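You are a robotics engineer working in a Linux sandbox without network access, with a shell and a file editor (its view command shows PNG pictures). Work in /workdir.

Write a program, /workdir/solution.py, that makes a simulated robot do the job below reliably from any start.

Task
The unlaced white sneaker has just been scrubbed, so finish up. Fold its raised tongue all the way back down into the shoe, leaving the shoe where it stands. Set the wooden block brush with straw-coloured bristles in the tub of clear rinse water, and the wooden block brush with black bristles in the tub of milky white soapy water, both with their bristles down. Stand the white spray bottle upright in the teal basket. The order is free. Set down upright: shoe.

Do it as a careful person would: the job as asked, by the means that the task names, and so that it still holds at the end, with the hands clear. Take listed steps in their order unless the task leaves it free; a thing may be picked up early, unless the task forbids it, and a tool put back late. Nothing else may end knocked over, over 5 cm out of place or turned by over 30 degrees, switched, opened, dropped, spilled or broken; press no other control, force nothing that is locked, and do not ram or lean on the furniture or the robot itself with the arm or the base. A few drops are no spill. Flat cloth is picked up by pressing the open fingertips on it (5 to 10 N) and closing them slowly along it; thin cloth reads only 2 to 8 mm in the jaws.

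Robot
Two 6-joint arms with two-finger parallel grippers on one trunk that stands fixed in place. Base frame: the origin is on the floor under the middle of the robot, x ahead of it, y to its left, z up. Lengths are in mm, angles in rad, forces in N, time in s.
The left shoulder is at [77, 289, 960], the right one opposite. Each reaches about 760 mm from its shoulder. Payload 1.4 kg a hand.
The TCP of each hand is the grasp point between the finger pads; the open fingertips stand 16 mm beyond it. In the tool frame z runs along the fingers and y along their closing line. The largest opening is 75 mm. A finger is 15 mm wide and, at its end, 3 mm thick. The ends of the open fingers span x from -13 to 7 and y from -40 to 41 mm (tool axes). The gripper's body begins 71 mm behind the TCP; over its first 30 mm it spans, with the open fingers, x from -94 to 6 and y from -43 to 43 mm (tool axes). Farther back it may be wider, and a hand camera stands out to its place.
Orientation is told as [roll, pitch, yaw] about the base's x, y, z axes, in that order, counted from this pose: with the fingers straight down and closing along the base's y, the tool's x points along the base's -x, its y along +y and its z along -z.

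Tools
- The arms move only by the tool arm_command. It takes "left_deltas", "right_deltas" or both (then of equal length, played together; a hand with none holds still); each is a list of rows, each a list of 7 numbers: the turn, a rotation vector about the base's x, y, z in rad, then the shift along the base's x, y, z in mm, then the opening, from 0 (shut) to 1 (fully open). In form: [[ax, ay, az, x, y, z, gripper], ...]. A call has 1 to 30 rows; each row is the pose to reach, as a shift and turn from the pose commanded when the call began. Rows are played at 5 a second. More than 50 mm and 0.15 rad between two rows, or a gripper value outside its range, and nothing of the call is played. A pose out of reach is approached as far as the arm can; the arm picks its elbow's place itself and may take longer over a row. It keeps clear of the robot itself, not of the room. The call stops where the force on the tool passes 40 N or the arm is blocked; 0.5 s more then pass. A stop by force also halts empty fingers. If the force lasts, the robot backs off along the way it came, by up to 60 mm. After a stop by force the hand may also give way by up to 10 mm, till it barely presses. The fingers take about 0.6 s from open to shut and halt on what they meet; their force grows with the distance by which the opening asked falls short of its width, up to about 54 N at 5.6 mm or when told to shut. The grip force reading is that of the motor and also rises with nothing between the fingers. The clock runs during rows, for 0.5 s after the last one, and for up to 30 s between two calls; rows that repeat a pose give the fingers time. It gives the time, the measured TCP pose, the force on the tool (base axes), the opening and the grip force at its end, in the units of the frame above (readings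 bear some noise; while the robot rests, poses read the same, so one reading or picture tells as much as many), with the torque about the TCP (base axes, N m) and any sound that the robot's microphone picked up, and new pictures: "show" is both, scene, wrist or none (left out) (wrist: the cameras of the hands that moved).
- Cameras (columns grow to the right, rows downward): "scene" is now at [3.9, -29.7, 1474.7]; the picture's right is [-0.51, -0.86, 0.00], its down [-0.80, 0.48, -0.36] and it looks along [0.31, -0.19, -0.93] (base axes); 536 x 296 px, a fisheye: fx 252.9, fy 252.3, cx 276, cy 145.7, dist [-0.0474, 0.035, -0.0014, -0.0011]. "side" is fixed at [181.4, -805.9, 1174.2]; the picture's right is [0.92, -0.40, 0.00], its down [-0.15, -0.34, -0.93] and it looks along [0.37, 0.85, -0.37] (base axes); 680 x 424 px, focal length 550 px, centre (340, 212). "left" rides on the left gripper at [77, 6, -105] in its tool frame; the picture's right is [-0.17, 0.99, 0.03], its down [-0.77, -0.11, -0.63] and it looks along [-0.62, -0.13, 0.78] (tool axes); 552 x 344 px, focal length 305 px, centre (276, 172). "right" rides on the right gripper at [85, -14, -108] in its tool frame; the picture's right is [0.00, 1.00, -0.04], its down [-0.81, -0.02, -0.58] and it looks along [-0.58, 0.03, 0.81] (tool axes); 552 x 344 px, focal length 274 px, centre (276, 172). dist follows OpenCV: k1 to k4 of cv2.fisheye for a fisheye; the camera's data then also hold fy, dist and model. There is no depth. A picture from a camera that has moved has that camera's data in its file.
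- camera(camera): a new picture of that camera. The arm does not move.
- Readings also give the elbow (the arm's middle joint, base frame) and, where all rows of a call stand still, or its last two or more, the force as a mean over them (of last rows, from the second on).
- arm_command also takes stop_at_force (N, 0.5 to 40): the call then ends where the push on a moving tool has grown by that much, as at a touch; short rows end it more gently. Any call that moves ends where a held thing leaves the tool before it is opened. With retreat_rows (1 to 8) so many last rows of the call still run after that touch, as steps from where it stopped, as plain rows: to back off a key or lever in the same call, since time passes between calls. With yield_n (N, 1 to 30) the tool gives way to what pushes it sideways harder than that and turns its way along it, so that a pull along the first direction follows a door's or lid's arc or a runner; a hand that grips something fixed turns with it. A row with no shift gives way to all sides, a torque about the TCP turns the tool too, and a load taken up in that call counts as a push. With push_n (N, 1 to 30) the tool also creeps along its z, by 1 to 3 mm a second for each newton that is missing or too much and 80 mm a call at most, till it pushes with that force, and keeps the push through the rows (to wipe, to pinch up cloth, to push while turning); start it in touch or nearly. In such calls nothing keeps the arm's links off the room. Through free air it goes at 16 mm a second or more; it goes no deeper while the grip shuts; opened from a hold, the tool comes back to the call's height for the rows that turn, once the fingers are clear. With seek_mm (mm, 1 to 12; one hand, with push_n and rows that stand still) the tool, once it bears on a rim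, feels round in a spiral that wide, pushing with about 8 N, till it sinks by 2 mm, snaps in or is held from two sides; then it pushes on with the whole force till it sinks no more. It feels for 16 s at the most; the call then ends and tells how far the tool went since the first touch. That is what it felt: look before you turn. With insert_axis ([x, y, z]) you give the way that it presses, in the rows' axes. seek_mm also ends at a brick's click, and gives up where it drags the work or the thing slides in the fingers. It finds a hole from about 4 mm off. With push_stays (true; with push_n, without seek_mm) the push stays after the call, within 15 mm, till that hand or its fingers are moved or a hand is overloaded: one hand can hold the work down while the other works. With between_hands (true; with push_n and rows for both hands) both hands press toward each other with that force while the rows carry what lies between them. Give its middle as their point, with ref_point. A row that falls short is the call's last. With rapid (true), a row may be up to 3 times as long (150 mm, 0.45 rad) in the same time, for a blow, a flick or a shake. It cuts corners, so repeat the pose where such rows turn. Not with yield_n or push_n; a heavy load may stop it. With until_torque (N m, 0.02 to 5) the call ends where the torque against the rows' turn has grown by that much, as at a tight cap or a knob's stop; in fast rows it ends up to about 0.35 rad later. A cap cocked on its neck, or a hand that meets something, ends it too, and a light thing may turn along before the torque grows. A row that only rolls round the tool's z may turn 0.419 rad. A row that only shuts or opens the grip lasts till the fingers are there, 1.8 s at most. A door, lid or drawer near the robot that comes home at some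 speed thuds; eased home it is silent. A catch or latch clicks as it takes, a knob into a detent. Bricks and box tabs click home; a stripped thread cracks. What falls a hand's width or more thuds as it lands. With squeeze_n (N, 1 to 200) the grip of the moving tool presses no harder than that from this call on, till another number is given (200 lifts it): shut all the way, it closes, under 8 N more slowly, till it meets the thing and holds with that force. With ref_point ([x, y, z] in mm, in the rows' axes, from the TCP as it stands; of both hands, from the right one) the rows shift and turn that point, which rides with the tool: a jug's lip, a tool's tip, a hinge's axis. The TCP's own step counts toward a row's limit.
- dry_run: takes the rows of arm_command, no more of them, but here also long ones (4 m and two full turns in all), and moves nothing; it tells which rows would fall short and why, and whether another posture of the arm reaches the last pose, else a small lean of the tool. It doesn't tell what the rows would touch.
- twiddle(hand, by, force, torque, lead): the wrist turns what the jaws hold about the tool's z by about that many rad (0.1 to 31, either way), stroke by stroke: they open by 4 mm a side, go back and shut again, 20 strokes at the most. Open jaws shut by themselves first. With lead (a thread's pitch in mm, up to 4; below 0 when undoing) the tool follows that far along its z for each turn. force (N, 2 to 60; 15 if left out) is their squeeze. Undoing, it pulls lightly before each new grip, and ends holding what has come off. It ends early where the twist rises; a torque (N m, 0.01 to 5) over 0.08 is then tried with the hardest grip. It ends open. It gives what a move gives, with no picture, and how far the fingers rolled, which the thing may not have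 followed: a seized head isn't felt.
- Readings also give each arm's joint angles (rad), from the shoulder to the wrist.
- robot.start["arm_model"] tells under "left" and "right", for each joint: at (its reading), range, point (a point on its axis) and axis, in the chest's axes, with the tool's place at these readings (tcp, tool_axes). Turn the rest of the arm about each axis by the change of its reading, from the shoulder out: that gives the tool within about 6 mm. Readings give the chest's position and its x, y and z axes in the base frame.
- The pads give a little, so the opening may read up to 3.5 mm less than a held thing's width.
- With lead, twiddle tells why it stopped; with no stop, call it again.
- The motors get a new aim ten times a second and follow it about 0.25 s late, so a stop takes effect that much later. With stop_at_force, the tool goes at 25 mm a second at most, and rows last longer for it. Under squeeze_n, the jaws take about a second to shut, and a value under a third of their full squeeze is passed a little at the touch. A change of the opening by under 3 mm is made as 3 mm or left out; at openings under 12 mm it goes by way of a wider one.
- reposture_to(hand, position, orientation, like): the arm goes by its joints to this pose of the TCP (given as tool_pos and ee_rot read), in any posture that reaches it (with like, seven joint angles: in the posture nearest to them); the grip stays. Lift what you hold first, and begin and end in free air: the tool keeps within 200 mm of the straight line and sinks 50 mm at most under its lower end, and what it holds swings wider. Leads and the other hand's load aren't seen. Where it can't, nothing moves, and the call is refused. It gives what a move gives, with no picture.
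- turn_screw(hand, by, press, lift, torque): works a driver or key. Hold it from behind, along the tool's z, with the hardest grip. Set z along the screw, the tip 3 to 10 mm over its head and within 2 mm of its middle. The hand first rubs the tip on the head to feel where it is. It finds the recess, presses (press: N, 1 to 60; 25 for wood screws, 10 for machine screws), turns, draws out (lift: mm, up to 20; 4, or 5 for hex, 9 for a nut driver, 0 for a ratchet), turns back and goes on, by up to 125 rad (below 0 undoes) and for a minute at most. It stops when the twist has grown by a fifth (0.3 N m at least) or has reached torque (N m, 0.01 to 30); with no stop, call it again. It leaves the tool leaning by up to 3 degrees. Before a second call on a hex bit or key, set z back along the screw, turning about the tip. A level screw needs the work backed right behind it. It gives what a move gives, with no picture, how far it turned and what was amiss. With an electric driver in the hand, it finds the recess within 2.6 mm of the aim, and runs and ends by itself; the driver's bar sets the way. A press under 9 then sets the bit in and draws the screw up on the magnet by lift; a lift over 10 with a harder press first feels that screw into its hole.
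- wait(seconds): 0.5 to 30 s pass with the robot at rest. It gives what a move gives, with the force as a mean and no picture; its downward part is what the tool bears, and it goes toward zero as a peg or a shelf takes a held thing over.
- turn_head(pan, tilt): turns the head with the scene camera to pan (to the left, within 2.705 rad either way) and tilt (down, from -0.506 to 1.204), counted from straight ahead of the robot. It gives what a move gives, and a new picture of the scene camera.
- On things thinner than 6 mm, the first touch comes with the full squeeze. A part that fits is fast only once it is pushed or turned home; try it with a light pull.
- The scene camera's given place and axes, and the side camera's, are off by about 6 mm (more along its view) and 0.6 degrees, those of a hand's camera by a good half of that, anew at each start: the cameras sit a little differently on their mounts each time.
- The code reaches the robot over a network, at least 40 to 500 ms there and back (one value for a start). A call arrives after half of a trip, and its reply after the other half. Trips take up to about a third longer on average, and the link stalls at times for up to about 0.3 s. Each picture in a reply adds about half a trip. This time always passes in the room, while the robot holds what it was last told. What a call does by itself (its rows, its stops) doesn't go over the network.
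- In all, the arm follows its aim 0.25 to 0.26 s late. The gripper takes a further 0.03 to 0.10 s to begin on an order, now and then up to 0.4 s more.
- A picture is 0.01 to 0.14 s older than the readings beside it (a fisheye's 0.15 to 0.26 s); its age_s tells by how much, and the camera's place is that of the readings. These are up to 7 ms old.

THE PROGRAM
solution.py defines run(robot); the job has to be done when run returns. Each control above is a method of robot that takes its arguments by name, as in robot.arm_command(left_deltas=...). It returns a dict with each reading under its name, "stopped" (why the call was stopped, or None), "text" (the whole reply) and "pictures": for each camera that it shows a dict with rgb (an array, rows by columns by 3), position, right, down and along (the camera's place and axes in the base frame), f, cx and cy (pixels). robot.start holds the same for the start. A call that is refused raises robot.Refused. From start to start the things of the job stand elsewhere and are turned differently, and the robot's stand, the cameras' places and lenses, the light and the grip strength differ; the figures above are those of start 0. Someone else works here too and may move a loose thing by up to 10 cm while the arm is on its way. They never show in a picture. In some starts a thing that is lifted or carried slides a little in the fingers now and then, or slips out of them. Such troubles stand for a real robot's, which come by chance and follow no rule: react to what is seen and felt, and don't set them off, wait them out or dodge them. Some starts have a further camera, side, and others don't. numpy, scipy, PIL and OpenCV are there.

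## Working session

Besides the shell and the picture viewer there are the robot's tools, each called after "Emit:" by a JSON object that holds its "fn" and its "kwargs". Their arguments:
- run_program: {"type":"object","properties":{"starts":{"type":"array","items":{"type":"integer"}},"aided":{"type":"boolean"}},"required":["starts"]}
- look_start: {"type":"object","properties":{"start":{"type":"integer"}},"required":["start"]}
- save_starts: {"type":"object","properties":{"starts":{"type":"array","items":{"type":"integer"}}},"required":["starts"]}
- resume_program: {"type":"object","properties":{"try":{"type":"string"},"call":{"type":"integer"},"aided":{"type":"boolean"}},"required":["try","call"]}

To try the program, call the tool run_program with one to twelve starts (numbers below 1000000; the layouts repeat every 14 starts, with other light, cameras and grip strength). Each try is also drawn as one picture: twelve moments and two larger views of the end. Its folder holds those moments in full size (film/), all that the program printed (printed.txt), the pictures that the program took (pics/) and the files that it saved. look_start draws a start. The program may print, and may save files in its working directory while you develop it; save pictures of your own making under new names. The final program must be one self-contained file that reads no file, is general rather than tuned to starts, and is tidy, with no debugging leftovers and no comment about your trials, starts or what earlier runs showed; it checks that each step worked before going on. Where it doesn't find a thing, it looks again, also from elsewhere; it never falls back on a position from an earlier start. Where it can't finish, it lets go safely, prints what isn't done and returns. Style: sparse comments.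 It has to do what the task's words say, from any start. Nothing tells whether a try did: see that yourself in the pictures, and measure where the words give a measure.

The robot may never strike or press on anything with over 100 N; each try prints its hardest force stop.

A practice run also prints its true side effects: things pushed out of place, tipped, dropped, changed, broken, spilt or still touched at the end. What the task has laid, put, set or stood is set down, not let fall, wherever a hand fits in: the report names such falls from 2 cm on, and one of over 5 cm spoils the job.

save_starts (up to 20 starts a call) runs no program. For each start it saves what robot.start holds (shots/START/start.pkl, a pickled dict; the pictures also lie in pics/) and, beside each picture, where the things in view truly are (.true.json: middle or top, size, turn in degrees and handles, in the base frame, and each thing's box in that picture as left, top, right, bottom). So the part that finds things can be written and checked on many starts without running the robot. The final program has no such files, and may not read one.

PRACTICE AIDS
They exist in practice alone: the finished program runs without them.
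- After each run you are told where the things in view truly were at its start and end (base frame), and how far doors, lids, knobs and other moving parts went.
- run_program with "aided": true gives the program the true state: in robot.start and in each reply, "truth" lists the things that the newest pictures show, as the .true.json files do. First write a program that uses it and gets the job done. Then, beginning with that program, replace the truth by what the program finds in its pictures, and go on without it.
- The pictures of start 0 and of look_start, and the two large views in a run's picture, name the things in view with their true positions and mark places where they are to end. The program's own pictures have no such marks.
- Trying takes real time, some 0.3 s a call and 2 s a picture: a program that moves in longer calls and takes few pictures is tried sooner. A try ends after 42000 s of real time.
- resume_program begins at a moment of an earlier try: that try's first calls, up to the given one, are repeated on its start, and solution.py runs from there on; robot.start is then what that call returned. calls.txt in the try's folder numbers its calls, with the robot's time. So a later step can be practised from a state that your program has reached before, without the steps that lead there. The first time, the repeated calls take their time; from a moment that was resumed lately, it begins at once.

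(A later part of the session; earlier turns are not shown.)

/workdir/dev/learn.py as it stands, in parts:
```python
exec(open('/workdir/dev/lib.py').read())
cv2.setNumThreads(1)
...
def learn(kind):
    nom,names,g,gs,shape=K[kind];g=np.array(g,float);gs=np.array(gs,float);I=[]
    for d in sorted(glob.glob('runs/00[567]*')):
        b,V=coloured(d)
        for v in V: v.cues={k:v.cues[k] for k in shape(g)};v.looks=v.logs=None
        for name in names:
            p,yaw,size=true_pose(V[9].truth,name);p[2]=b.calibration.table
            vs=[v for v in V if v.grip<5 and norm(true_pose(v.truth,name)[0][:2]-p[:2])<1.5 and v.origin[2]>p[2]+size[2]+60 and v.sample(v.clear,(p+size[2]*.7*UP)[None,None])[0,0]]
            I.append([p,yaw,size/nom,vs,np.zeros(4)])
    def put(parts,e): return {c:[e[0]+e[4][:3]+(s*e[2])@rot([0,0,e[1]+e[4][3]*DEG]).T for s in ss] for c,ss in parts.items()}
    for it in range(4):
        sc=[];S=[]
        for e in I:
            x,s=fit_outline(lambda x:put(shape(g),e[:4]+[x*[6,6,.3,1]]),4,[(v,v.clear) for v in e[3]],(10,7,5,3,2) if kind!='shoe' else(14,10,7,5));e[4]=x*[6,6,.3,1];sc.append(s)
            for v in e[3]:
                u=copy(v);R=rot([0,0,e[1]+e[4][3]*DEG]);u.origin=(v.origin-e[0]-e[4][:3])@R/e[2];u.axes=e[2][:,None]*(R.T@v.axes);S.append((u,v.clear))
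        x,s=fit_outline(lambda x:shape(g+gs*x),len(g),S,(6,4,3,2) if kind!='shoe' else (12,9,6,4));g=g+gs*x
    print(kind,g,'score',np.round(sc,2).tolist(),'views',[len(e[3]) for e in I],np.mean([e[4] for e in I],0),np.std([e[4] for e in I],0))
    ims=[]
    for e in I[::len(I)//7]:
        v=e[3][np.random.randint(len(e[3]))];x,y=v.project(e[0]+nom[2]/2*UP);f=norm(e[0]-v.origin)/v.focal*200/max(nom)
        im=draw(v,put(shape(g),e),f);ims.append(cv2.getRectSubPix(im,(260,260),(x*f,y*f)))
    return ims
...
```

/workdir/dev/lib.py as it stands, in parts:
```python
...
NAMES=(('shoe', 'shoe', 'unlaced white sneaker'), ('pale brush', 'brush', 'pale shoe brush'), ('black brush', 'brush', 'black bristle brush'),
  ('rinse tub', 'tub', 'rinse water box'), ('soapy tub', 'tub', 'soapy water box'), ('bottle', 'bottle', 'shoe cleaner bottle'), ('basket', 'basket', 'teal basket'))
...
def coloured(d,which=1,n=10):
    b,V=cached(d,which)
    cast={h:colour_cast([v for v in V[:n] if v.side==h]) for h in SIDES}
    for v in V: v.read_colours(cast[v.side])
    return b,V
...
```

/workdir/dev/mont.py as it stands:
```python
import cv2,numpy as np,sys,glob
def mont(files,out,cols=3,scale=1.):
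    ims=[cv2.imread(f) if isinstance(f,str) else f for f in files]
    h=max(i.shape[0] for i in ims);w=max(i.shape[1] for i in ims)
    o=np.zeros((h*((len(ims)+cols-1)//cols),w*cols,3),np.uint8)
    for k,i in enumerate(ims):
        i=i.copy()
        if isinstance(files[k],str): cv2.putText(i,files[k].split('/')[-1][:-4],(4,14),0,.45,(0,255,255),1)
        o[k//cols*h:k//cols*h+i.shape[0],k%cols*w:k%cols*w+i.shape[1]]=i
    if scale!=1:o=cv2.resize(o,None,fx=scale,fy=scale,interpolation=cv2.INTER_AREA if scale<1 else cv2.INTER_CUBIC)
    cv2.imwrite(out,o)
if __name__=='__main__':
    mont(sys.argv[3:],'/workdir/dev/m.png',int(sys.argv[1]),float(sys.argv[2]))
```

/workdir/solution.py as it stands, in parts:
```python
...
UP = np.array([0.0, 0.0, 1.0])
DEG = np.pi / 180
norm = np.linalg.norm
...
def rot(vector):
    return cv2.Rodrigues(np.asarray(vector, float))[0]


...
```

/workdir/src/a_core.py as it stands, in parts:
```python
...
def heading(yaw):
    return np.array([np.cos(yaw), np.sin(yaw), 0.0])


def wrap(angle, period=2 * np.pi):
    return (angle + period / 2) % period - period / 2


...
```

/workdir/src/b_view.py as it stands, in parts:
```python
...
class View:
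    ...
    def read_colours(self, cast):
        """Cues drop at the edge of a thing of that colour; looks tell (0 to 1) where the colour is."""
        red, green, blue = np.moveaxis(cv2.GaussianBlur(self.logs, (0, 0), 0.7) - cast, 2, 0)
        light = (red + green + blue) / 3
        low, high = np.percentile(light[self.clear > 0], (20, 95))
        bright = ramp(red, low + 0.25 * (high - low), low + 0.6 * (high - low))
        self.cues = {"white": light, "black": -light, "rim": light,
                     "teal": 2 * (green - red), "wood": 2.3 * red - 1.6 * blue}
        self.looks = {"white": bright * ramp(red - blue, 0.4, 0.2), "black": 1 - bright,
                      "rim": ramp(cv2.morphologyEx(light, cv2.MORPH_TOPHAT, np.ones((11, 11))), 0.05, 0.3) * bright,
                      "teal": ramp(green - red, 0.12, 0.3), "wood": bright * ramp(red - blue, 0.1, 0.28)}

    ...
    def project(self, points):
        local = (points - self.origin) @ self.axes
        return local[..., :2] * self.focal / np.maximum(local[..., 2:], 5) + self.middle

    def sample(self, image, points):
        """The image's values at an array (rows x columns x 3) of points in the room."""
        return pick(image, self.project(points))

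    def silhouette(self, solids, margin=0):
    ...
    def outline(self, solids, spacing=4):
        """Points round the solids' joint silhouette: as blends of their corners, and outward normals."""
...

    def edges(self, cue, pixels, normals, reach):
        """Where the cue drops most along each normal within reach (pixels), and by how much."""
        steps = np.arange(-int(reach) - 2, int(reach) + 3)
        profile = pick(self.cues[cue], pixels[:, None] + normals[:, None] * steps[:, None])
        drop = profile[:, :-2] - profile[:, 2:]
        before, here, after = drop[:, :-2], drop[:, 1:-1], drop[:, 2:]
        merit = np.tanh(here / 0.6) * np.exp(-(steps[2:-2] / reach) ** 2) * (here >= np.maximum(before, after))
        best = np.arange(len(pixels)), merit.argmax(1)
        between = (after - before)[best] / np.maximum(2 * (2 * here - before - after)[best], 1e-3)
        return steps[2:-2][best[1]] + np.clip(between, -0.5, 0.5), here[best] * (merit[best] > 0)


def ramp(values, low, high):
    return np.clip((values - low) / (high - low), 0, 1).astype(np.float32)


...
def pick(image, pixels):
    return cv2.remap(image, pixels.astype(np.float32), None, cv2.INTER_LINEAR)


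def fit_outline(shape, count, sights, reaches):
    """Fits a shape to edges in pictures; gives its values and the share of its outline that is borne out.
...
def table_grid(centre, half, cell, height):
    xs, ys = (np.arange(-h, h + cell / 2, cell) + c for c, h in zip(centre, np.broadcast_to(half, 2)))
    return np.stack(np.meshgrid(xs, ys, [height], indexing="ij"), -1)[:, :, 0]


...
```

View /workdir/dev/m.png

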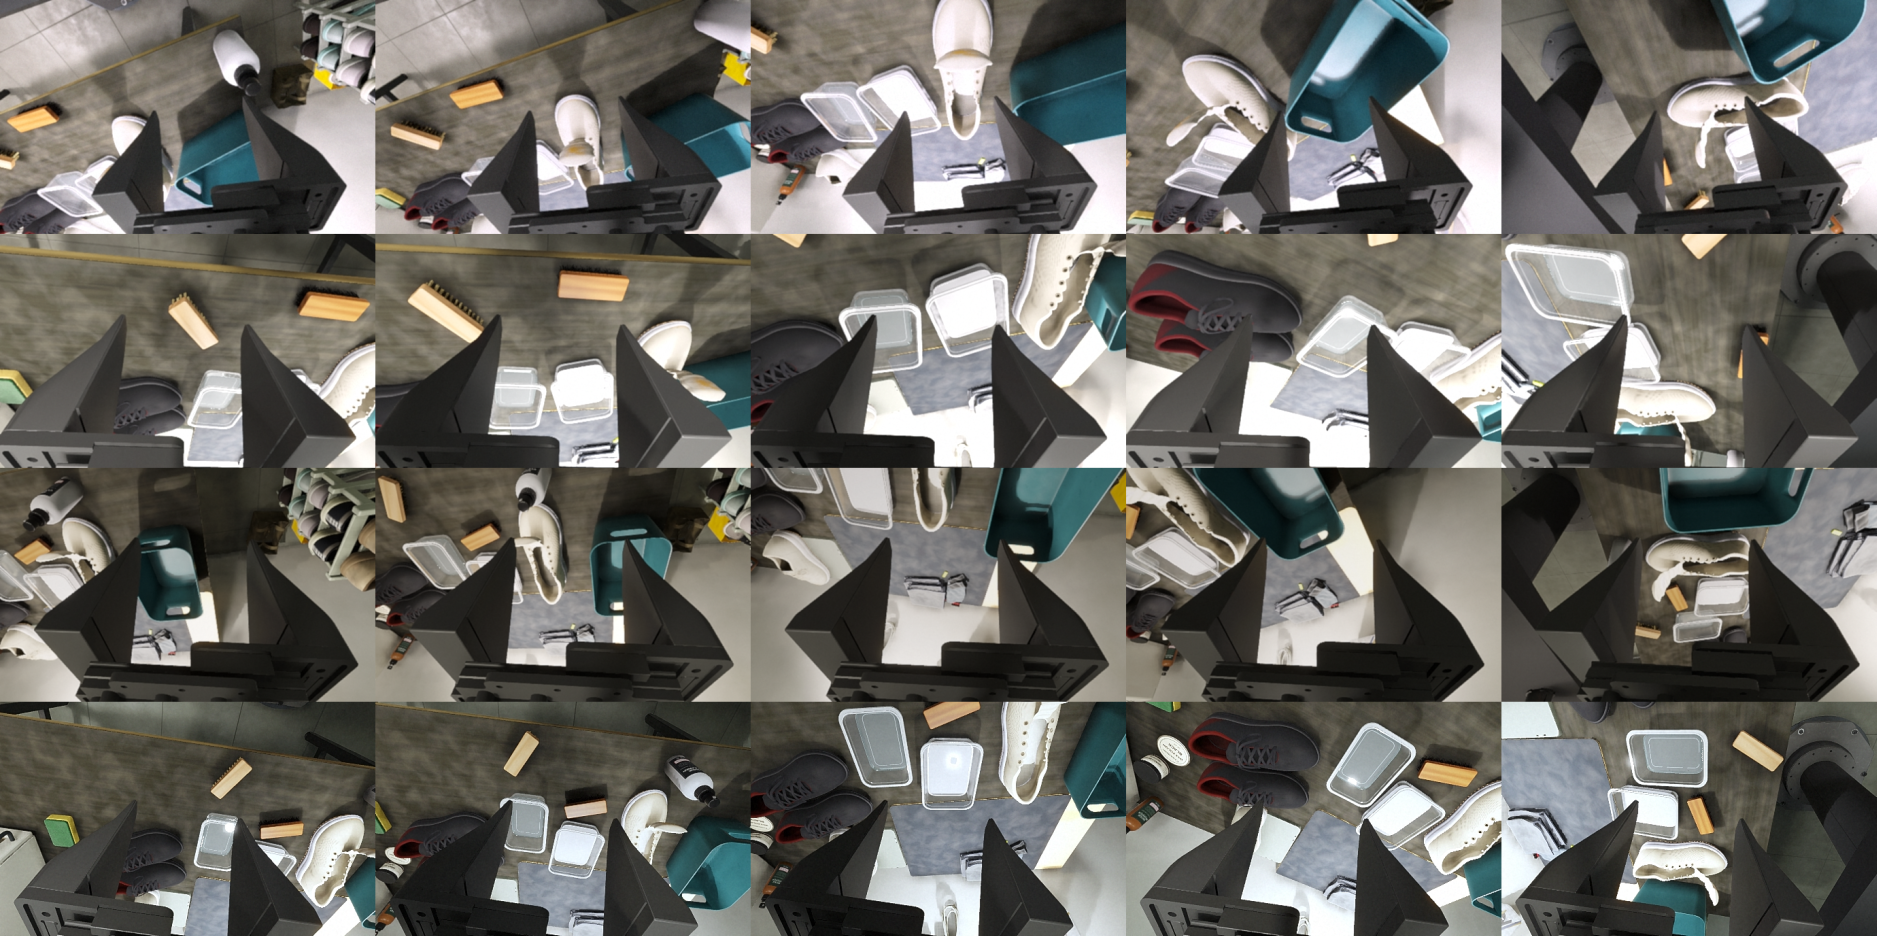

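```bash
cd /workdir && mkdir -p old && cp src/*.py old/ && cat > src/c0_things.py <<'EOF'
# ---------------------------------------------------------------- things

def ring(z, length, width, radius, x=0):
    turns = np.radians(np.repeat(np.arange(4), 4) * 90 + np.tile([0, 30, 60, 90], 4))
    corners = np.repeat([(1, 1), (-1, 1), (-1, -1), (1, -1)], 4, 0) * [length / 2 - radius, width / 2 - radius]
    return np.c_[corners + radius * np.c_[np.cos(turns), np.sin(turns)] + [x, 0], np.full(16, z)]


def loft(*rings):
    return np.vstack([ring(*values) for values in rings])


# Usual sizes beside a table of usual height. A shoe's x points to its heel.
USUAL_TABLE = 730.0
SIZES = {"brush": (100, 34.5, 35), "tub": (168, 113, 60), "basket": (233, 156, 121),
         "bottle": (49, 49, 167), "shoe": (271, 104, 105)}
# The parts that show well, by the colour that marks them, and the other parts.
SHAPES = {
    "brush": {"wood": [loft((21, 101, 36, 5.5), (35, 101, 36, 5.5))]},
    "tub": {"rim": [loft((52.5, 170, 120, 21), (57.3, 170, 120, 21))]},
    "basket": {"teal": [loft((1, 202, 127, 23), (116.6, 231, 155, 32))]},
    "bottle": {"white": [loft((2, 50.5, 50.5, 25), (112, 50.5, 50.5, 25), (122.5, 40, 40, 19.8))],
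               "black": [loft((127, 26.3, 26.3, 13), (141, 26.3, 26.3, 13))]},
    "shoe": {"white": [loft((14, 168, 103, 51, -50), (37.5, 141, 90, 44, -65), (86, 38, 55, 18, 13)),
                       loft((10, 172, 86, 39, 47), (86, 38, 55, 18, 13), (96, 38, 47, 18, 106))]},
}
PLAIN_PARTS = {"brush": [loft((0, 94, 31, 5), (21, 94, 31, 5))], "tub": [loft((1, 134, 84, 15), (52, 154, 102, 18))]}
# Inner wall of a container, inward from its outline, at the rim and at the floor (shares of its width).
WALLS = {"tub": (0.075, 0.16), "basket": (0.03, 0.11)}
FLOOR = 4.0
# The tongue, in shares of the shoe's length.
TONGUE_ROOT, TONGUE_LENGTH = np.array([-0.194, 0, 0.26]), 0.4
TONGUE_SLOPE, TONGUE_OPEN = 28 * DEG, 115 * DEG


@dataclass(eq=False)
class Thing:
    """A thing's kind, the middle of its foot, its axes and sizes, and how well pictures bear it out."""
    kind: str
    foot: np.ndarray
    axes: np.ndarray
    size: np.ndarray
    tongue: tuple = ()
    score: float = 0.0

    def place(self, points):
        return self.foot + np.asarray(points) @ self.axes.T

    def local(self, points):
        return (points - self.foot) @ self.axes

    @property
    def middle(self):
        return self.place(self.size[2] / 2 * UP)

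    @property
    def top(self):
        return self.place(self.size[2] * UP)

    @property
    def yaw(self):
        return np.arctan2(self.axes[1, 0], self.axes[0, 0])

    @property
    def tilt(self):
        return np.arccos(np.clip(self.axes[2, 2], -1, 1))

    def rested(self, spot, yaw, roll=0.0):
        """The thing as it rests on a spot, rolled over about its x."""
        axes = rot([0, 0, yaw]) @ rot([roll, 0, 0])
        return replace(self, foot=spot + (abs(axes[2]) @ self.size * UP - axes[:, 2] * self.size[2]) / 2, axes=axes)

    def changed(self, change):
        """The thing shifted, turned about its middle and grown (three numbers each)."""
        axes = rot(change[3:6]) @ self.axes
        foot = self.middle + change[:3] - axes[:, 2] * self.size[2] / 2
        return replace(self, foot=foot, axes=axes, size=self.size * np.exp(change[6:]))

    def scaled(self, solids):
        return [self.place(solid * self.size / SIZES[self.kind]) for solid in solids]

    def parts(self):
        return {cue: self.scaled(solids) for cue, solids in SHAPES[self.kind].items()}

    def solids(self):
        solids = sum(self.parts().values(), self.scaled(PLAIN_PARTS.get(self.kind, [])))
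        across = 0.1 * self.size[0] * self.axes[:, 1]
        tongue = [self.tongue_point(angle, share) + sign * across
                  for angle, share, sign in product(self.tongue, (0, 1), (-1, 1))]
        return solids + [np.array(tongue)] * bool(tongue)

    def holds(self, other):
        return self.kind in WALLS and all(abs(self.local(other.middle)[:2]) < 0.42 * self.size[:2])

    def distance(self, points):
        local = self.local(points)
        length, width, height = self.size
        radius = width * {"bottle": 0.5, "shoe": 0.48, "basket": 0.18, "tub": 0.18}.get(self.kind, 0.1)
        corner = abs(local[..., :2]) - self.size[:2] / 2 + radius
        aside = norm(np.maximum(corner, 0), axis=-1) + np.minimum(corner.max(-1), 0) - radius
        if self.kind in WALLS:
            rim, floor = np.array(WALLS[self.kind]) * width
            aside = np.maximum(aside, -aside - np.interp(local[..., 2], [0, height], [floor, rim]))
        if self.kind == "shoe":
            height = height * np.interp(local[..., 0] / length, [-0.5, -0.2, 0.05], [0.42, 0.68, 1.0])
        beyond = np.maximum(local[..., 2] - height, -local[..., 2])
        gap = np.hypot(np.maximum(aside, 0), np.maximum(beyond, 0)) + np.minimum(np.maximum(aside, beyond), 0)
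        for angle, share in product(self.tongue, (0.4, 0.65, 0.9)):
            gap = np.minimum(gap, norm(points - self.tongue_point(angle, share), axis=-1) - 0.075 * length)
        return gap

    def tongue_point(self, angle, share=1.0):
        """A point along the shoe's tongue when that is raised by angle."""
        slope = angle + TONGUE_SLOPE
        reach = TONGUE_LENGTH * share * np.array([np.cos(slope), 0, np.sin(slope)])
        return self.place(self.size[0] * (TONGUE_ROOT + reach))

    def balls(self):
        """A brush or bottle as small balls along its edges."""
        if self.kind == "bottle":
            rim = [heading(a) / 2 for a in np.arange(8) * np.pi / 4]
            shares = [p * wide + z * UP for p in rim for z, wide in ((0, 1), (0.35, 1), (0.7, 1), (1, 0.4))]
        else:
            shares = list(product((-0.5, 0, 0.5), (-0.5, 0.5), (0, 1)))
        points = self.place(np.array(shares) * (self.size - 6) + 3 * UP)
        return np.c_[points, np.full(len(points), 3.0)]


def hand_balls(width):
    """The hand with its camera as balls (x, y, z, radius) in the tool frame."""
    balls = [(x, y, -76, 13) for x, y in product((-5, -44, -84), (-46, -16, 16, 46))]
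    balls += [(-44, 0, -125, 36), (-44, 0, -166, 38), (-80, 0, -170, 34)]
    balls += [(x, 0, -116, 8) for x in (10, 35, 60)] + [(90, y, -115, 15) for y in (-9, 9)]
    for z, far, half in ((13, -10, 2.5), (3, -17, 3), (-8, -26, 4.5), (-20, -37, 6), (-33, -53, 8.5),
                         (-46, -72, 11), (-60, -88, 11)):
        for x, sign in product(np.linspace(7 - half, far, 3), (-1, 1)):
            balls.append((x, sign * (width / 2 + half), z, half))
    return np.array(balls, float)


EOF
cat > src/c1_find.py <<'EOF'
# ---------------------------------------------------------------- finding things

def freedom(shift=0.0, rise=0.0, turn=0.0, tilt=0.0, growth=0.0):
    """The changes (as for Thing.changed) that a fit may make, each as large as is likely."""
    modes = np.vstack([np.diag([shift, shift, rise, tilt * DEG, tilt * DEG, turn * DEG] + [0.7 * growth] * 3),
                       np.r_[np.zeros(6), [growth] * 3]])
    return modes[modes.any(1)]


def colour_share(thing, sights):
    """How much of the thing's silhouettes has the colour that it should have."""
    shares = []
    for (view, clear), (cue, solids) in product(sights, thing.parts().items()):
        inside = view.silhouette(solids)
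        if cue == "rim":
            inside &= ~view.silhouette([thing.top + (solid - thing.top) * 0.88 for solid in solids])
        seen = inside & (clear > 0)
        if seen.sum() > 30:
            shares.append((view.looks[cue][seen].mean(), seen.sum() ** 0.5))
    return sum(share * weight for share, weight in shares) / (sum(weight for _, weight in shares) + 1)


def fit(thing, sights, modes, reach):
    """The thing fitted to the pictures, from up to reach (mm) away."""
    values, support = fit_outline(lambda v: thing.changed(v @ modes).parts(), len(modes), sights,
                                  np.geomspace(reach, 4 if thing.kind == "shoe" else 2.5, 6))
    thing = thing.changed(values @ modes)
    thing = replace(thing, score=support * colour_share(thing, sights))
    thing.info = support, colour_share(thing, sights)  #dbg
    return thing


def look_map(sights, cue, grid):
    """How much of a colour the pictures show at points in the room."""
    total, weights = 0.0, 0.1
    for view, clear in sights:
        pixels, rays = view.project(grid), view.origin - grid
        weight = pick(clear, pixels) * np.maximum(rays[..., 2] / norm(rays, axis=-1), 0) ** 3
        total, weights = total + weight * pick(view.looks[cue], pixels), weights + weight
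    return np.float32(total / weights)


def section(solids, height, cell, radius):
    """A mask of the solids' level cut, with the origin at its middle."""
    mask = np.zeros((2 * radius + 1,) * 2, np.uint8)
    for solid in solids:
        below, above = solid[solid[:, 2] <= height, None], solid[solid[:, 2] > height]
        cuts = below + (above - below) * (height - below[..., 2:]) / (above - below)[..., 2:]
        if cuts.size:
            corners = (cuts.reshape(-1, 3)[:, 1::-1] / cell + radius) * 16
            cv2.fillConvexPoly(mask, cv2.convexHull(corners.astype(np.int32)), 1, shift=4)
    return mask


def likely_places(model, roll, sights, area, count):
    """The model put down wherever in the area (a grid) the colours agree best with cuts through it."""
    cell = norm(area[1, 0] - area[0, 0])
    period = 360 if model.kind == "shoe" or abs(np.sin(roll)) > 0.5 else 1 if model.kind == "bottle" else 180
    yaws, radius = np.arange(0, period, 7.5) * DEG, int(norm(model.size) / 2 / cell) + 4
    disc, maps = cv2.getStructuringElement(cv2.MORPH_ELLIPSE, (7, 7)), {}
    merits = np.zeros((len(yaws), *area.shape[:2]), np.float32)
    for merit, yaw in zip(merits, yaws):
        for (cue, solids), share in product(model.rested(np.zeros(3), yaw, roll).parts().items(), (0.2, 0.85)):
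            levels = np.vstack(solids)[:, 2]
            height = levels.min() + share * np.ptp(levels)
            if (cue, share) not in maps:
                maps[cue, share] = look_map(sights, cue, area + height * UP)
            inside = section(solids, height, cell, radius)
            if cue == "rim":
                inside -= cv2.erode(inside, disc)
            around = cv2.dilate(inside, disc) - inside
            kernel = inside / inside.sum() - 0.8 * around / around.sum()
            merit += cv2.filter2D(maps[cue, share], -1, kernel) * (0.4 if cue == "black" else 1)
    best, places = merits.max(0), []
    for _ in range(count):
        peak = np.unravel_index(best.argmax(), best.shape)
        places.append(replace(model.rested(area[peak], yaws[merits[:, peak[0], peak[1]].argmax()], roll), score=best[peak]))
        best[norm(area - area[peak], axis=-1) < 0.3 * model.size.max()] = -np.inf
    return places


class Scene:
    """The things on the table, as far as they are known."""

    def __init__(self, calibration):
        self.calibration = calibration
        self.things = {}

    @property
    def table(self):
        return self.calibration.table

    def sights(self, thing, views, skip=()):
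        """The views that have the thing in their field, each with a mask of where no other thing hides it."""
        sights = []
        for view in views:
            corners = np.vstack(thing.solids())
            if not view.sample(view.clear, corners[None]).any() or ((corners - view.origin) @ view.axes)[:, 2].min() < 15:
                continue
            clear, below = view.clear.copy(), np.r_[view.origin[:2], self.table + 20]
            for other in (other for name, other in self.things.items() if name not in skip):
                if other.holds(thing):
                    mouth = np.vstack(other.parts().popitem()[1])[-16:]
                    clear[view.silhouette(other.solids()) & ~view.silhouette([mouth])] = 0
                elif thing.holds(other) or other.distance(below) < thing.distance(below):
                    clear[view.silhouette(other.solids(), 2)] = 0
            sights.append((view, clear))
        return sights

    def candidates(self, kind, views, centre, half, roll=0.0, skip=(), count=4):
        model = Thing(kind, np.zeros(3), np.eye(3), np.array(SIZES[kind]) * self.table / USUAL_TABLE)
        area = table_grid(centre, half, 4, self.table)
        others = [solid for name, other in self.things.items() if name not in skip for solid in other.solids()]
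        free = [(view, view.clear & ~view.silhouette(others)) for view in views]
        found = []
        for guess in likely_places(model, roll, free, area, count):
            found.append(fit(guess, self.sights(guess, views, skip), freedom(8, 1.5, 6, 0, 0.04), 14))
            found[-1].guess = guess  #dbg
        return sorted(found, key=lambda thing: -thing.score)


EOF
python3 - <<'EOF'
import re
s=open('/workdir/src/b_view.py').read()
s=s.replace('''        bright = ramp(red, low + 0.25 * (high - low), low + 0.6 * (high - low))
''','''        level = (red - low) / (high - low)
        bright = ramp(level, 0.25, 0.6)
''').replace('''"white": bright * ramp(red - blue, 0.4, 0.2)''','''"white": ramp(level, 0.4, 0.75) * ramp(red - blue, 0.4, 0.2)''')
open('/workdir/src/b_view.py','w').write(s)
EOF
cat >> dev/lib.py <<'EOF'
def true_thing(T,name):
    kind,key=[(k,q) for n,k,q in NAMES if n==name][0];t=T[key];size=np.array(t['size']);yaw=t['yaw']*DEG
    if 'tub' in name: size=size[[1,0,2]];yaw+=np.pi/2
    if name=='shoe': yaw+=np.pi
    if name=='bottle': size[2]*=1.204
    return Thing(kind,np.r_[t['centre'][:2],t['foot_top_z'][0]],rot([0,0,yaw]),size)
def diff(a,t):
    per={'shoe':2*np.pi,'bottle':1e-6}.get(a.kind,np.pi)
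    return np.r_[a.foot[:2]-t.foot[:2],a.top[2]-t.top[2],wrap(a.yaw-t.yaw,per)/DEG,a.size-t.size]
EOF
cat > dev/f1.py <<'EOF'
exec(open('/workdir/dev/lib.py').read())
cv2.setNumThreads(1)
def job(d):
    b,V=coloured(d,0);S=Scene(b.calibration);out=[];t0=time.time()
    for kind in('basket','shoe','bottle','tub','brush'):
        C=S.candidates(kind,V,(510,0),(320,560))
        names=[n for n,k,_ in NAMES if k==kind];used=[]
        for n in names:
            t=true_thing(V[9].truth,n);c=min(C,key=lambda c:norm(c.foot-t.foot));used.append(c)
            out.append((kind,'%s %-11s rank %d score %.2f (%.2f %.2f) guess %.2f %4.0f err %s'%(d[-2:],n,C.index(c),c.score,*c.info,c.guess.score,norm((c.guess.foot-t.foot)[:2]),diff(c,t))))
            S.things[n]=replace(c,tongue=(90*DEG,115*DEG)) if kind=='shoe' else c
        c=[c for c in C if c not in used][0]
        out[-1]=(kind,out[-1][1]+' | false %.2f (%.2f %.2f) g %.2f'%(c.score,*c.info,c.guess.score))
    return out+[('z','%.1f'%(time.time()-t0))]
from multiprocessing import Pool
O=sum(Pool(2).map(job,sorted(glob.glob('runs/00[567]*')),1),[])
for k,s in sorted(O,key=lambda o:o[0]): print(s,end='\n' if k!='z' else ' ')
EOF
export OMP_NUM_THREADS=1 OPENBLAS_NUM_THREADS=1; time python3 dev/f1.py
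```

```text
t1 basket      rank 0 score 0.45 (0.55 0.81) guess 0.84   21 err [-10.    2.6  -3.3  -0.9   7.3  -1.5  -1.5] | false 0.22 (0.30 0.73) g 0.71
t0 basket      rank 2 score 0.06 (0.09 0.63) guess 0.74   38 err [-18.   34.   -0.4  76.7  -3.1  -5.8  -0.6] | false 0.11 (0.15 0.77) g 0.72
t2 basket      rank 0 score 0.72 (0.82 0.89) guess 0.86   20 err [-1.5 -0.1 -0.7 -0.4 -1.4 -2.   0.2] | false 0.10 (0.12 0.81) g 0.69
t3 basket      rank 0 score 0.27 (0.35 0.75) guess 0.82   24 err [-19.1   3.7  -0.2  -0.5   5.8  -1.2   0.8] | false 0.19 (0.25 0.75) g 0.75
t4 basket      rank 0 score 0.19 (0.23 0.82) guess 0.78   33 err [18.7 12.9 -6.  18.1  1.2 -2.5 -3.3] | false 0.12 (0.17 0.68) g 0.80
t5 basket      rank 0 score 0.13 (0.17 0.78) guess 0.85   29 err [21.8 -1.6 -0.9 -0.6 -2.3 -3.8 -0.3] | false 0.08 (0.11 0.70) g 0.78
t6 basket      rank 0 score 0.70 (0.82 0.85) guess 0.91    4 err [ 0.9  2.4 -5.2 -0.7  2.9  1.8 -1.2] | false 0.07 (0.13 0.56) g 0.58
10 basket      rank 0 score 0.07 (0.10 0.71) guess 0.78   49 err [ 40.4 -17.5 -10.5  25.8 -26.1  -6.4  -9.5] | false 0.06 (0.10 0.57) g 0.69
11 basket      rank 0 score 0.11 (0.14 0.80) guess 0.63   25 err [  2.8  33.8   3.1 -87.8  -9.3  -4.    4.4] | false 0.05 (0.08 0.63) g 0.71
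12 basket      rank 0 score 0.17 (0.21 0.81) guess 0.78   35 err [ 26.8  -0.2   1.3 -18.9 -15.   -5.2  -1.8] | false 0.08 (0.12 0.67) g 0.60
13 basket      rank 0 score 0.54 (0.67 0.80) guess 0.82   10 err [-1.1  0.5 -1.7 -0.9  1.8 -0.9 -1.2] | false 0.10 (0.14 0.73) g 0.63
t7 basket      rank 3 score 0.04 (0.07 0.64) guess 0.63   47 err [-36.7 -24.9   2.5  19.1  -5.4  -3.2   2.4] | false 0.08 (0.10 0.77) g 0.63
t8 basket      rank 1 score 0.07 (0.10 0.73) guess 0.78   46 err [44.7  8.1 -1.7 -6.8 -5.9 -1.5 -1.1] | false 0.08 (0.11 0.71) g 0.54
t9 basket      rank 0 score 0.17 (0.24 0.73) guess 0.82   28 err [  0.1 -17.2  -5.3  15.5  -2.4   2.7  -2.8] | false 0.09 (0.14 0.61) g 0.59
t1 bottle      rank 0 score 0.50 (0.77 0.65) guess 1.18    3 err [-2.9  1.  -1.9  0.   0.3 -0.6 -0.3] | false 0.12 (0.20 0.59) g 0.99
t0 bottle      rank 0 score 0.49 (0.73 0.67) guess 1.04    8 err [-2.5 -6.1 -1.5 -0.  -0.6 -1.  -2.2] | false 0.25 (0.42 0.59) g 0.68
t2 bottle      rank 0 score 0.53 (0.78 0.67) guess 1.31    1 err [-0.6  0.3 -2.2  0.  -0.7 -0.1 -1.4] | false 0.15 (0.27 0.54) g 0.66
t3 bottle      rank 0 score 0.53 (0.77 0.69) guess 1.23    1 err [-0.7  0.5 -2.2  0.  -1.1 -0.6 -1.9] | false 0.17 (0.32 0.54) g 0.66
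t4 bottle      rank 0 score 0.51 (0.76 0.68) guess 0.97    1 err [ 0.4 -0.5 -2.3 -0.   0.1 -0.3 -0.3] | false 0.07 (0.15 0.46) g 0.66
t5 bottle      rank 0 score 0.49 (0.74 0.67) guess 1.18    3 err [-3.6  0.1  1.  -0.  -0.7 -1.3  0.8] | false 0.20 (0.34 0.59) g 0.71
t6 bottle      rank 0 score 0.45 (0.77 0.58) guess 0.88    2 err [ 0.3  2.2 -3.4 -0.   0.  -0.7  0.4] | false 0.14 (0.21 0.69) g 0.62
10 bottle      rank 0 score 0.36 (0.67 0.53) guess 1.09    3 err [-3.6  1.4 -1.4 -0.  -0.7 -0.6 -0.7] | false 0.20 (0.32 0.63) g 0.94
11 bottle      rank 0 score 0.43 (0.66 0.65) guess 1.17    1 err [-0.7  0.4 -0.  -0.  -0.4 -0.2  0.3] | false 0.09 (0.13 0.71) g 0.70
12 bottle      rank 0 score 0.52 (0.78 0.67) guess 1.12    6 err [-0.2 -6.2  1.2  0.  -0.7 -0.4 -2.1] | false 0.21 (0.35 0.60) g 0.71
13 bottle      rank 0 score 0.39 (0.69 0.57) guess 0.96    1 err [-1.1 -0.3 -1.1 -0.  -1.2  0.6 -0.6] | false 0.13 (0.22 0.62) g 0.75
t7 bottle      rank 0 score 0.49 (0.74 0.66) guess 1.13    5 err [-0.5 -2.1 -0.6 -0.  -0.  -0.3 -0.8] | false 0.05 (0.08 0.61) g 0.63
t8 bottle      rank 0 score 0.46 (0.75 0.62) guess 1.12    1 err [-0.9  1.6 -1.3  0.   0.2  0.4 -0.6] | false 0.17 (0.32 0.54) g 0.66
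t9 bottle      rank 0 score 0.40 (0.72 0.56) guess 1.06    1 err [-2.4  0.3 -3.9  0.  -1.  -0.  -1.1] | false 0.19 (0.31 0.63) g 0.72
t1 pale brush  rank 1 score 0.68 (0.89 0.76) guess 1.34    3 err [-1.5  1.9 -1.7  0.4  1.8  2.2  1. ]
t1 black brush rank 0 score 0.77 (0.92 0.84) guess 1.49    3 err [-3.1  1.1 -0.6  0.1  0.5 -0.4  1.4] | false 0.32 (0.50 0.64) g 0.94
t0 pale brush  rank 1 score 0.68 (0.87 0.78) guess 1.31    7 err [-5.1 -4.3  0.4  0.6  0.9  2.   0.5]
t0 black brush rank 0 score 0.78 (0.93 0.84) guess 1.50    6 err [-2.9 -4.5  1.2 -0.5 -0.2  0.   1. ] | false 0.36 (0.53 0.67) g 0.85
t2 pale brush  rank 3 score 0.12 (0.22 0.54) guess 0.58   54 err [-49.8  14.1  -3.6  82.5  -8.7  -0.6  -2.6]
t2 black brush rank 0 score 0.75 (0.91 0.83) guess 1.43    1 err [-1.2  0.4 -1.2 -0.5 -0.8 -0.7  0.6] | false 0.37 (0.54 0.68) g 0.85
t3 pale brush  rank 1 score 0.67 (0.92 0.72) guess 1.24    3 err [-0.9 -0.9 -1.9  0.2  0.2  0.7 -0.8]
t3 black brush rank 0 score 0.77 (0.90 0.85) guess 1.49    4 err [-1.3 -0.5 -0.7 -0.  -1.  -1.7  0.5] | false 0.33 (0.49 0.68) g 0.95
t4 pale brush  rank 1 score 0.69 (0.89 0.77) guess 1.38    2 err [-2.9 -1.2 -2.1  0.1  0.6  1.9 -0.2]
t4 black brush rank 0 score 0.77 (0.95 0.81) guess 1.36    0 err [-2.4 -1.3 -2.  -0.5  0.6 -0.3  1.3] | false 0.39 (0.59 0.66) g 0.85
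t5 pale brush  rank 0 score 0.74 (0.91 0.81) guess 1.36    2 err [-3.3  0.1 -1.2 -0.2  0.7  1.9 -0.1]
t5 black brush rank 1 score 0.74 (0.91 0.81) guess 1.42    4 err [-3.8  0.3  0.7  0.1  0.4 -0.5  1.7] | false 0.34 (0.53 0.63) g 0.91
t6 pale brush  rank 1 score 0.66 (0.85 0.78) guess 1.33    3 err [-1.6  0.1 -4.9 -0.5  2.1  2.  -0.2]
t6 black brush rank 0 score 0.74 (0.92 0.80) guess 1.46    2 err [-1.3  0.9 -1.9 -0.4  0.3 -0.8  1.5] | false 0.36 (0.56 0.64) g 0.93
10 pale brush  rank 0 score 0.79 (0.91 0.86) guess 1.52    3 err [-3.5  0.7 -0.6 -0.   0.7  1.7  0.5]
10 black brush rank 1 score 0.77 (0.92 0.83) guess 1.38    6 err [-4.2  0.6 -1.1  0.1 -0.2 -1.2  0.2] | false 0.36 (0.54 0.67) g 1.00
11 pale brush  rank 1 score 0.68 (0.92 0.75) guess 1.16    4 err [-1.9 -0.3 -2.3  0.2  0.6  0.7 -1.3]
11 black brush rank 0 score 0.72 (0.92 0.78) guess 1.37    1 err [-2.3 -0.3  0.  -0.4 -0.6 -1.5  0.8] | false 0.35 (0.55 0.64) g 0.85
12 pale brush  rank 1 score 0.73 (0.90 0.81) guess 1.35    4 err [-6.2 -3.5  3.4 -0.   1.1  2.1  0.5]
12 black brush rank 0 score 0.78 (0.92 0.85) guess 1.35    8 err [-4.  -5.3  2.9 -0.3 -0.6 -0.8  0.6] | false 0.41 (0.56 0.74) g 0.90
13 pale brush  rank 1 score 0.45 (0.85 0.53) guess 0.81    4 err [-2.2  0.1 -1.4  0.6  0.2  1.7 -0.7]
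13 black brush rank 0 score 0.77 (0.92 0.84) guess 1.49    2 err [-1.7  0.3  0.7  0.2 -0.2  0.2  1.7] | false 0.33 (0.50 0.66) g 0.91
t7 pale brush  rank 1 score 0.66 (0.88 0.75) guess 1.00    4 err [-1.8  0.1 -1.2  0.6 -0.1  1.7 -1.1]
t7 black brush rank 0 score 0.81 (0.92 0.89) guess 1.40    1 err [-1.8 -0.5  0.1  0.3 -0.8 -1.3  0.4] | false 0.33 (0.46 0.71) g 0.90
t8 pale brush  rank 1 score 0.68 (0.83 0.82) guess 1.44    3 err [-1.2 -0.9 -2.3  0.4  0.5  2.3 -1.3]
t8 black brush rank 0 score 0.81 (0.92 0.88) guess 1.48    1 err [-1.5 -0.7  0.2 -0.5  0.8 -1.2  1.2] | false 0.36 (0.50 0.72) g 1.01
t9 pale brush  rank 1 score 0.70 (0.92 0.75) guess 1.30    1 err [-0.6 -1.1 -3.2  0.7 -0.4  1.  -0.7]
t9 black brush rank 0 score 0.73 (0.89 0.81) guess 1.38    2 err [-2.2 -0.  -2.9  0.2  0.1 -1.1  0.6] | false 0.30 (0.55 0.55) g 0.90
t1 shoe        rank 0 score 0.55 (0.67 0.82) guess 0.70    6 err [-1.1  2.6 -3.   0.4 -2.5 -1.4 -0. ] | false 0.23 (0.28 0.80) g 0.64
t0 shoe        rank 0 score 0.22 (0.28 0.77) guess 0.62   20 err [  -9.3  -10.3   -4.7 -179.8  -10.9   -3.8   -4.9] | false 0.18 (0.23 0.79) g 0.69
t2 shoe        rank 1 score 0.09 (0.15 0.64) guess 0.63   36 err [ -28.1  -19.8   -2.1 -169.8   -2.    -1.5   -0.8] | false 0.24 (0.29 0.82) g 0.60
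t3 shoe        rank 0 score 0.17 (0.23 0.74) guess 0.74   28 err [-16.5 -18.8  -1.8 -15.    2.6   1.6   0.5] | false 0.15 (0.20 0.78) g 0.61
t4 shoe        rank 1 score 0.13 (0.21 0.64) guess 0.69   44 err [-47.6  -6.1  -1.3 173.2   4.8   3.    0.9] | false 0.18 (0.26 0.69) g 0.76
t5 shoe        rank 0 score 0.21 (0.28 0.77) guess 0.63   26 err [ -8.8 -17.2  -3.  -13.1 -10.3  -4.6  -2.7] | false 0.14 (0.20 0.73) g 0.65
t6 shoe        rank 0 score 0.59 (0.71 0.84) guess 0.78    4 err [ 2.1  3.  -4.4 -0.7 -1.2 -0.2  0.3] | false 0.21 (0.29 0.74) g 0.65
10 shoe        rank 0 score 0.20 (0.26 0.77) guess 0.62   28 err [-13.1 -21.   -5.4 -16.7 -17.7  -7.   -4.8] | false 0.15 (0.24 0.61) g 0.67
11 shoe        rank 0 score 0.19 (0.23 0.83) guess 0.66   11 err [ -7.1   1.5  -5.6 176.3  -7.5  -4.6  -3.9] | false 0.17 (0.21 0.84) g 0.56
12 shoe        rank 3 score 0.12 (0.15 0.76) guess 0.62  179 err [  77.  -153.6    2.5 -177.1    0.6    0.3   -0.2] | false 0.27 (0.33 0.83) g 0.61
13 shoe        rank 0 score 0.25 (0.31 0.80) guess 0.64  232 err [  59.6 -223.5   -2.3  -85.2    2.2   -1.    -0.8] | false 0.09 (0.15 0.61) g 0.64
t7 shoe        rank 0 score 0.15 (0.21 0.70) guess 0.62   52 err [-53.4  -2.4   0.6 173.3   3.1   0.5   1.2] | false 0.07 (0.10 0.70) g 0.63
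t8 shoe        rank 0 score 0.14 (0.17 0.80) guess 0.62   30 err [-11.7 -21.7  -0.8 -14.1 -11.9  -3.   -0.9] | false 0.14 (0.20 0.69) g 0.67
t9 shoe        rank 0 score 0.38 (0.43 0.87) guess 0.66   18 err [ -5.4   5.4  -7.4   4.7 -12.3  -4.7  -4.6] | false 0.20 (0.24 0.85) g 0.61
t1 rinse tub   rank 0 score 0.59 (0.91 0.65) guess 0.59    4 err [-2.7  3.3 -3.9  1.1  1.2  4.7 -1.5]
t1 soapy tub   rank 1 score 0.18 (0.43 0.41) guess 0.55   26 err [ 20.9 -12.2  -1.9  89.1 -10.3  -7.7   0.4] | false 0.11 (0.28 0.39) g 0.35
t0 rinse tub   rank 0 score 0.66 (0.92 0.72) guess 0.58    7 err [-5.7 -5.9 -0.1 -0.3  1.5  4.  -0.8]
t0 soapy tub   rank 1 score 0.21 (0.66 0.32) guess 0.40   17 err [-10.9  -7.3   0.1   0.2   7.9  -0.    1.6] | false 0.12 (0.24 0.48) g 0.36
t2 rinse tub   rank 0 score 0.37 (0.66 0.56) guess 0.43    5 err [-1.3 -1.1 -4.4 -0.7  1.5  6.1 -2.8]
t2 soapy tub   rank 3 score 0.10 (0.35 0.29) guess 0.33   34 err [ 30.3 -18.5  -3.4  88.  -17.5 -12.9  -1.9] | false 0.11 (0.33 0.34) g 0.38
t3 rinse tub   rank 0 score 0.49 (0.78 0.63) guess 0.75    3 err [-1.4 -0.8 -3.4 -0.2  3.   3.9 -2.3]
t3 soapy tub   rank 1 score 0.34 (0.79 0.43) guess 0.55    4 err [-2.3 -0.6 -2.8 -0.4  0.4 -0.1  0.2] | false 0.08 (0.28 0.27) g 0.32
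t4 rinse tub   rank 0 score 0.62 (0.90 0.69) guess 1.00    2 err [-3.3 -2.7 -2.4 -0.2  2.   4.7 -0.9]
t4 soapy tub   rank 1 score 0.19 (0.65 0.29) guess 0.40   11 err [-7.2 -2.2 -2.2 -0.4  8.6  0.2  2.1] | false 0.11 (0.36 0.31) g 0.46
t5 rinse tub   rank 0 score 0.60 (0.83 0.72) guess 0.50    4 err [-3.9 -0.2 -2.5  0.7  3.6  3.3 -1.9]
t5 soapy tub   rank 1 score 0.33 (0.78 0.42) guess 0.43   11 err [-4.7  1.  -1.8  0.8  1.5  0.8  0.7] | false 0.12 (0.42 0.28) g 0.44
t6 rinse tub   rank 0 score 0.57 (0.85 0.68) guess 1.00    1 err [-1.   0.3 -5.1 -0.5  1.7  4.  -0.9]
t6 soapy tub   rank 1 score 0.17 (0.46 0.37) guess 0.53   31 err [ 26.6  16.   -5.7 -88.9 -11.7 -11.5  -1.6] | false 0.13 (0.37 0.36) g 0.38
10 rinse tub   rank 0 score 0.72 (0.94 0.77) guess 1.13    4 err [-4.4  1.2 -2.1  0.2  3.3  4.4 -1.5]
10 soapy tub   rank 3 score 0.10 (0.32 0.30) guess 0.44   28 err [ 22.5 -16.2  -3.7  88.3 -12.3 -10.1  -2.3] | false 0.13 (0.40 0.32) g 0.43
11 rinse tub   rank 1 score 0.17 (0.43 0.41) guess 0.47   11 err [ 1.5 -1.  -3.  -0.3 -7.9  4.  -2.9]
11 soapy tub   rank 0 score 0.23 (0.65 0.35) guess 0.52    8 err [-5.9 -1.7 -1.8 -0.1  4.5  0.2  1.2] | false 0.09 (0.28 0.33) g 0.24
12 rinse tub   rank 0 score 0.71 (0.95 0.75) guess 1.07    9 err [-6.2 -6.1  1.3 -0.6  1.8  4.  -1.9]
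12 soapy tub   rank 0 score 0.71 (0.95 0.75) guess 1.07  156 err [ -34.2 -151.1    2.3   -2.6   -8.2  -10.    -0.9] | false 0.14 (0.50 0.29) g 0.34
13 rinse tub   rank 0 score 0.75 (0.92 0.82) guess 0.49    6 err [-3.5 -0.3 -3.   0.5  2.2  4.3 -2.7]
13 soapy tub   rank 1 score 0.17 (0.41 0.43) guess 0.40   26 err [ 14.7  22.2   1.5 -87.9   3.5  -0.6   2.7] | false 0.13 (0.33 0.38) g 0.31
t7 rinse tub   rank 0 score 0.44 (0.76 0.58) guess 0.72    6 err [-4.3 -1.  -0.5 -0.3 -1.   5.  -1.4]
t7 soapy tub   rank 2 score 0.06 (0.31 0.20) guess 0.32   36 err [ 19.   28.5  -1.2 -89.7 -10.  -10.3  -1.1] | false 0.10 (0.32 0.30) g 0.34
t8 rinse tub   rank 1 score 0.26 (0.48 0.54) guess 0.64   13 err [ 3.2 -0.2 -2.1  0.6 -7.   3.5 -2.6]
t8 soapy tub   rank 0 score 0.36 (0.82 0.44) guess 0.68    2 err [-1.  -0.6 -3.   0.5  2.3  0.8  0.2] | false 0.12 (0.27 0.43) g 0.40
t9 rinse tub   rank 0 score 0.42 (0.68 0.62) guess 0.56   11 err [-1.3  0.4 -3.6  0.5  0.5  5.4 -1.3]
t9 soapy tub   rank 3 score 0.06 (0.32 0.20) guess 0.34   36 err [ 27.7 -20.9  -5.5 -89.4 -14.6 -10.3  -2. ] | false 0.08 (0.33 0.26) g 0.31
1.4 1.4 1.3 1.4 1.4 1.4 1.4 1.4 1.4 1.3 1.3 1.4 1.4 1.4 
real	0m11.272s
user	0m21.273s
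sys	0m0.492s
```

```bash
cd /workdir && python3 - <<'EOF'
s=open('/workdir/src/c1_find.py').read()
a=s.index('def likely_places');b=s.index('class Scene')
s=s[:a]+'''def headings(kind, roll):
    """The directions that a thing of this kind can be told to have."""
    period = 360 if kind == "shoe" or abs(np.sin(roll)) > 0.5 else 1 if kind == "bottle" else 180
    return np.arange(0, period, 6) * DEG


def likely_spots(model, roll, sights, area, count):
    """The spots of the area (a grid) where the colours agree best with level cuts through the model."""
    cell = norm(area[1, 0] - area[0, 0])
    radius, disc = int(norm(model.size) / 2 / cell) + 4, cv2.getStructuringElement(cv2.MORPH_ELLIPSE, (7, 7))
    maps, best = {}, -np.inf
    for yaw in headings(model.kind, roll)[::2]:
        merit = 0
        for (cue, solids), share in product(model.rested(np.zeros(3), yaw, roll).parts().items(), (0.08, 0.87)):
            levels = np.vstack(solids)[:, 2]
            height = levels.min() + share * np.ptp(levels)
            if (cue, share) not in maps:
                maps[cue, share] = look_map(sights, cue, area + height * UP)
            inside = section(solids, height, cell, radius)
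            around = cv2.dilate(inside, disc) - inside
            if cue == "rim":
                inside -= cv2.erode(inside, disc)
            kernel = inside / inside.sum() - 0.8 * around / around.sum()
            merit += cv2.filter2D(maps[cue, share], -1, kernel) * (0.4 if cue == "black" else 1)
        best = np.maximum(best, merit)
    for _ in range(count):
        spot = area[np.unravel_index(best.argmax(), best.shape)]
        best[norm(area - spot, axis=-1) < 0.45 * model.size.max()] = -np.inf
        yield spot


def sweep(model, roll, sights, spot):
    """The model put down round the spot in the way that lays most of its outline on edges."""
    cell = 2 + model.size[1] / 30
    shifts = table_grid((0, 0), 11 * cell, cell, 0).reshape(-1, 1, 3)
    yaws = headings(model.kind, roll)
    trials = [model.rested(spot, yaw, roll).parts() for yaw in yaws]
    merits = np.zeros((len(yaws), len(shifts)))
    for (view, clear), cue in product(sights, trials[0]):
        scale = view.focal / norm(spot - view.origin)
        slopes = view.slopes(cue, 0.7 * cell * scale) * clear[..., None]
        for merit, parts in zip(merits, trials):
            blend, normals = view.outline(parts[cue], 2.2 * cell * scale)
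            if len(blend):
                falls = -(view.sample(slopes, blend @ np.vstack(parts[cue]) + shifts) * normals).sum(2)
                merit += np.maximum(falls, -0.2).sum(1)
    turn, shift = np.unravel_index(merits.argmax(), merits.shape)
    return model.rested(spot + shifts[shift, 0], yaws[turn], roll)


'''+s[b:]
a=s.index('        for guess in likely_places');b=s.index('            found[-1].guess')
s=s[:a]+'''        for spot in likely_spots(model, roll, free, area, count):
            guess = sweep(model, roll, self.sights(model.rested(spot, 0, roll), views, skip), spot)
            found.append(fit(guess, self.sights(guess, views, skip), freedom(8, 1.5, 6, 0, 0.04), 12))
'''+s[b:]
open('/workdir/src/c1_find.py','w').write(s)
s=open('/workdir/src/b_view.py').read()
s=s.replace('''    def edges(self''','''    def slopes(self, cue, blur):
        """The cue's gradient, at most 1 long however strong an edge is."""
        smooth = cv2.GaussianBlur(self.cues[cue], (0, 0), blur)
        slopes = np.dstack(np.gradient(smooth)[::-1]) * np.float32(2.5 * blur)
        return slopes / np.hypot(norm(slopes, axis=2, keepdims=True), 0.35)

    def edges(self''')
open('/workdir/src/b_view.py','w').write(s)
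s=open('/workdir/dev/f1.py').read()
s=s.replace("guess %.2f %4.0f err %s'%(d[-2:],n,C.index(c),c.score,*c.info,c.guess.score,","guess %3.0f err %s'%(d[-2:],n,C.index(c),c.score,*c.info,").replace(" g %.2f'%(c.score,*c.info,c.guess.score)","'%(c.score,*c.info)")
s=s.replace("c=[c for c in C if c not in used][0]","c=[c for c in C if all(norm(c.foot-u.foot)>20 for u in used)][0]").replace("c=min(C,key=lambda c:norm(c.foot-t.foot))","c=min(C,key=lambda c:max(20,norm(c.foot-t.foot)))")
s=s.replace("print(s,end='\\n' if k!='z' else ' ')","k in sys.argv and print(s,end='\\n' if k!='z' else ' ')")
open('/workdir/dev/f1.py','w').write(s)
EOF
export OMP_NUM_THREADS=1 OPENBLAS_NUM_THREADS=1; time python3 dev/f1.py basket shoe tub z
```

```text
multiprocessing.pool.RemoteTraceback: 
"""
Traceback (most recent call last):
  File "/workdir/dev/f1.py", line 12, in job
    c=[c for c in C if all(norm(c.foot-u.foot)>20 for u in used)][0]
      ~~~~~~~~~~~~~~~~~~~~~~~~~~~~~~~~~~~~~~~~~~~~~~~~~~~~~~~~~~~^^^
IndexError: list index out of range
"""

The above exception was the direct cause of the following exception:

Traceback (most recent call last):
  File "/workdir/dev/f1.py", line 16, in <module>
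    O=sum(Pool(2).map(job,sorted(glob.glob('runs/00[567]*')),1),[])
          ~~~~~~~~~~~^^^^^^^^^^^^^^^^^^^^^^^^^^^^^^^^^^^^^^^^^^
IndexError: list index out of range

real	1m12.665s
user	2m20.569s
sys	0m1.029s
```

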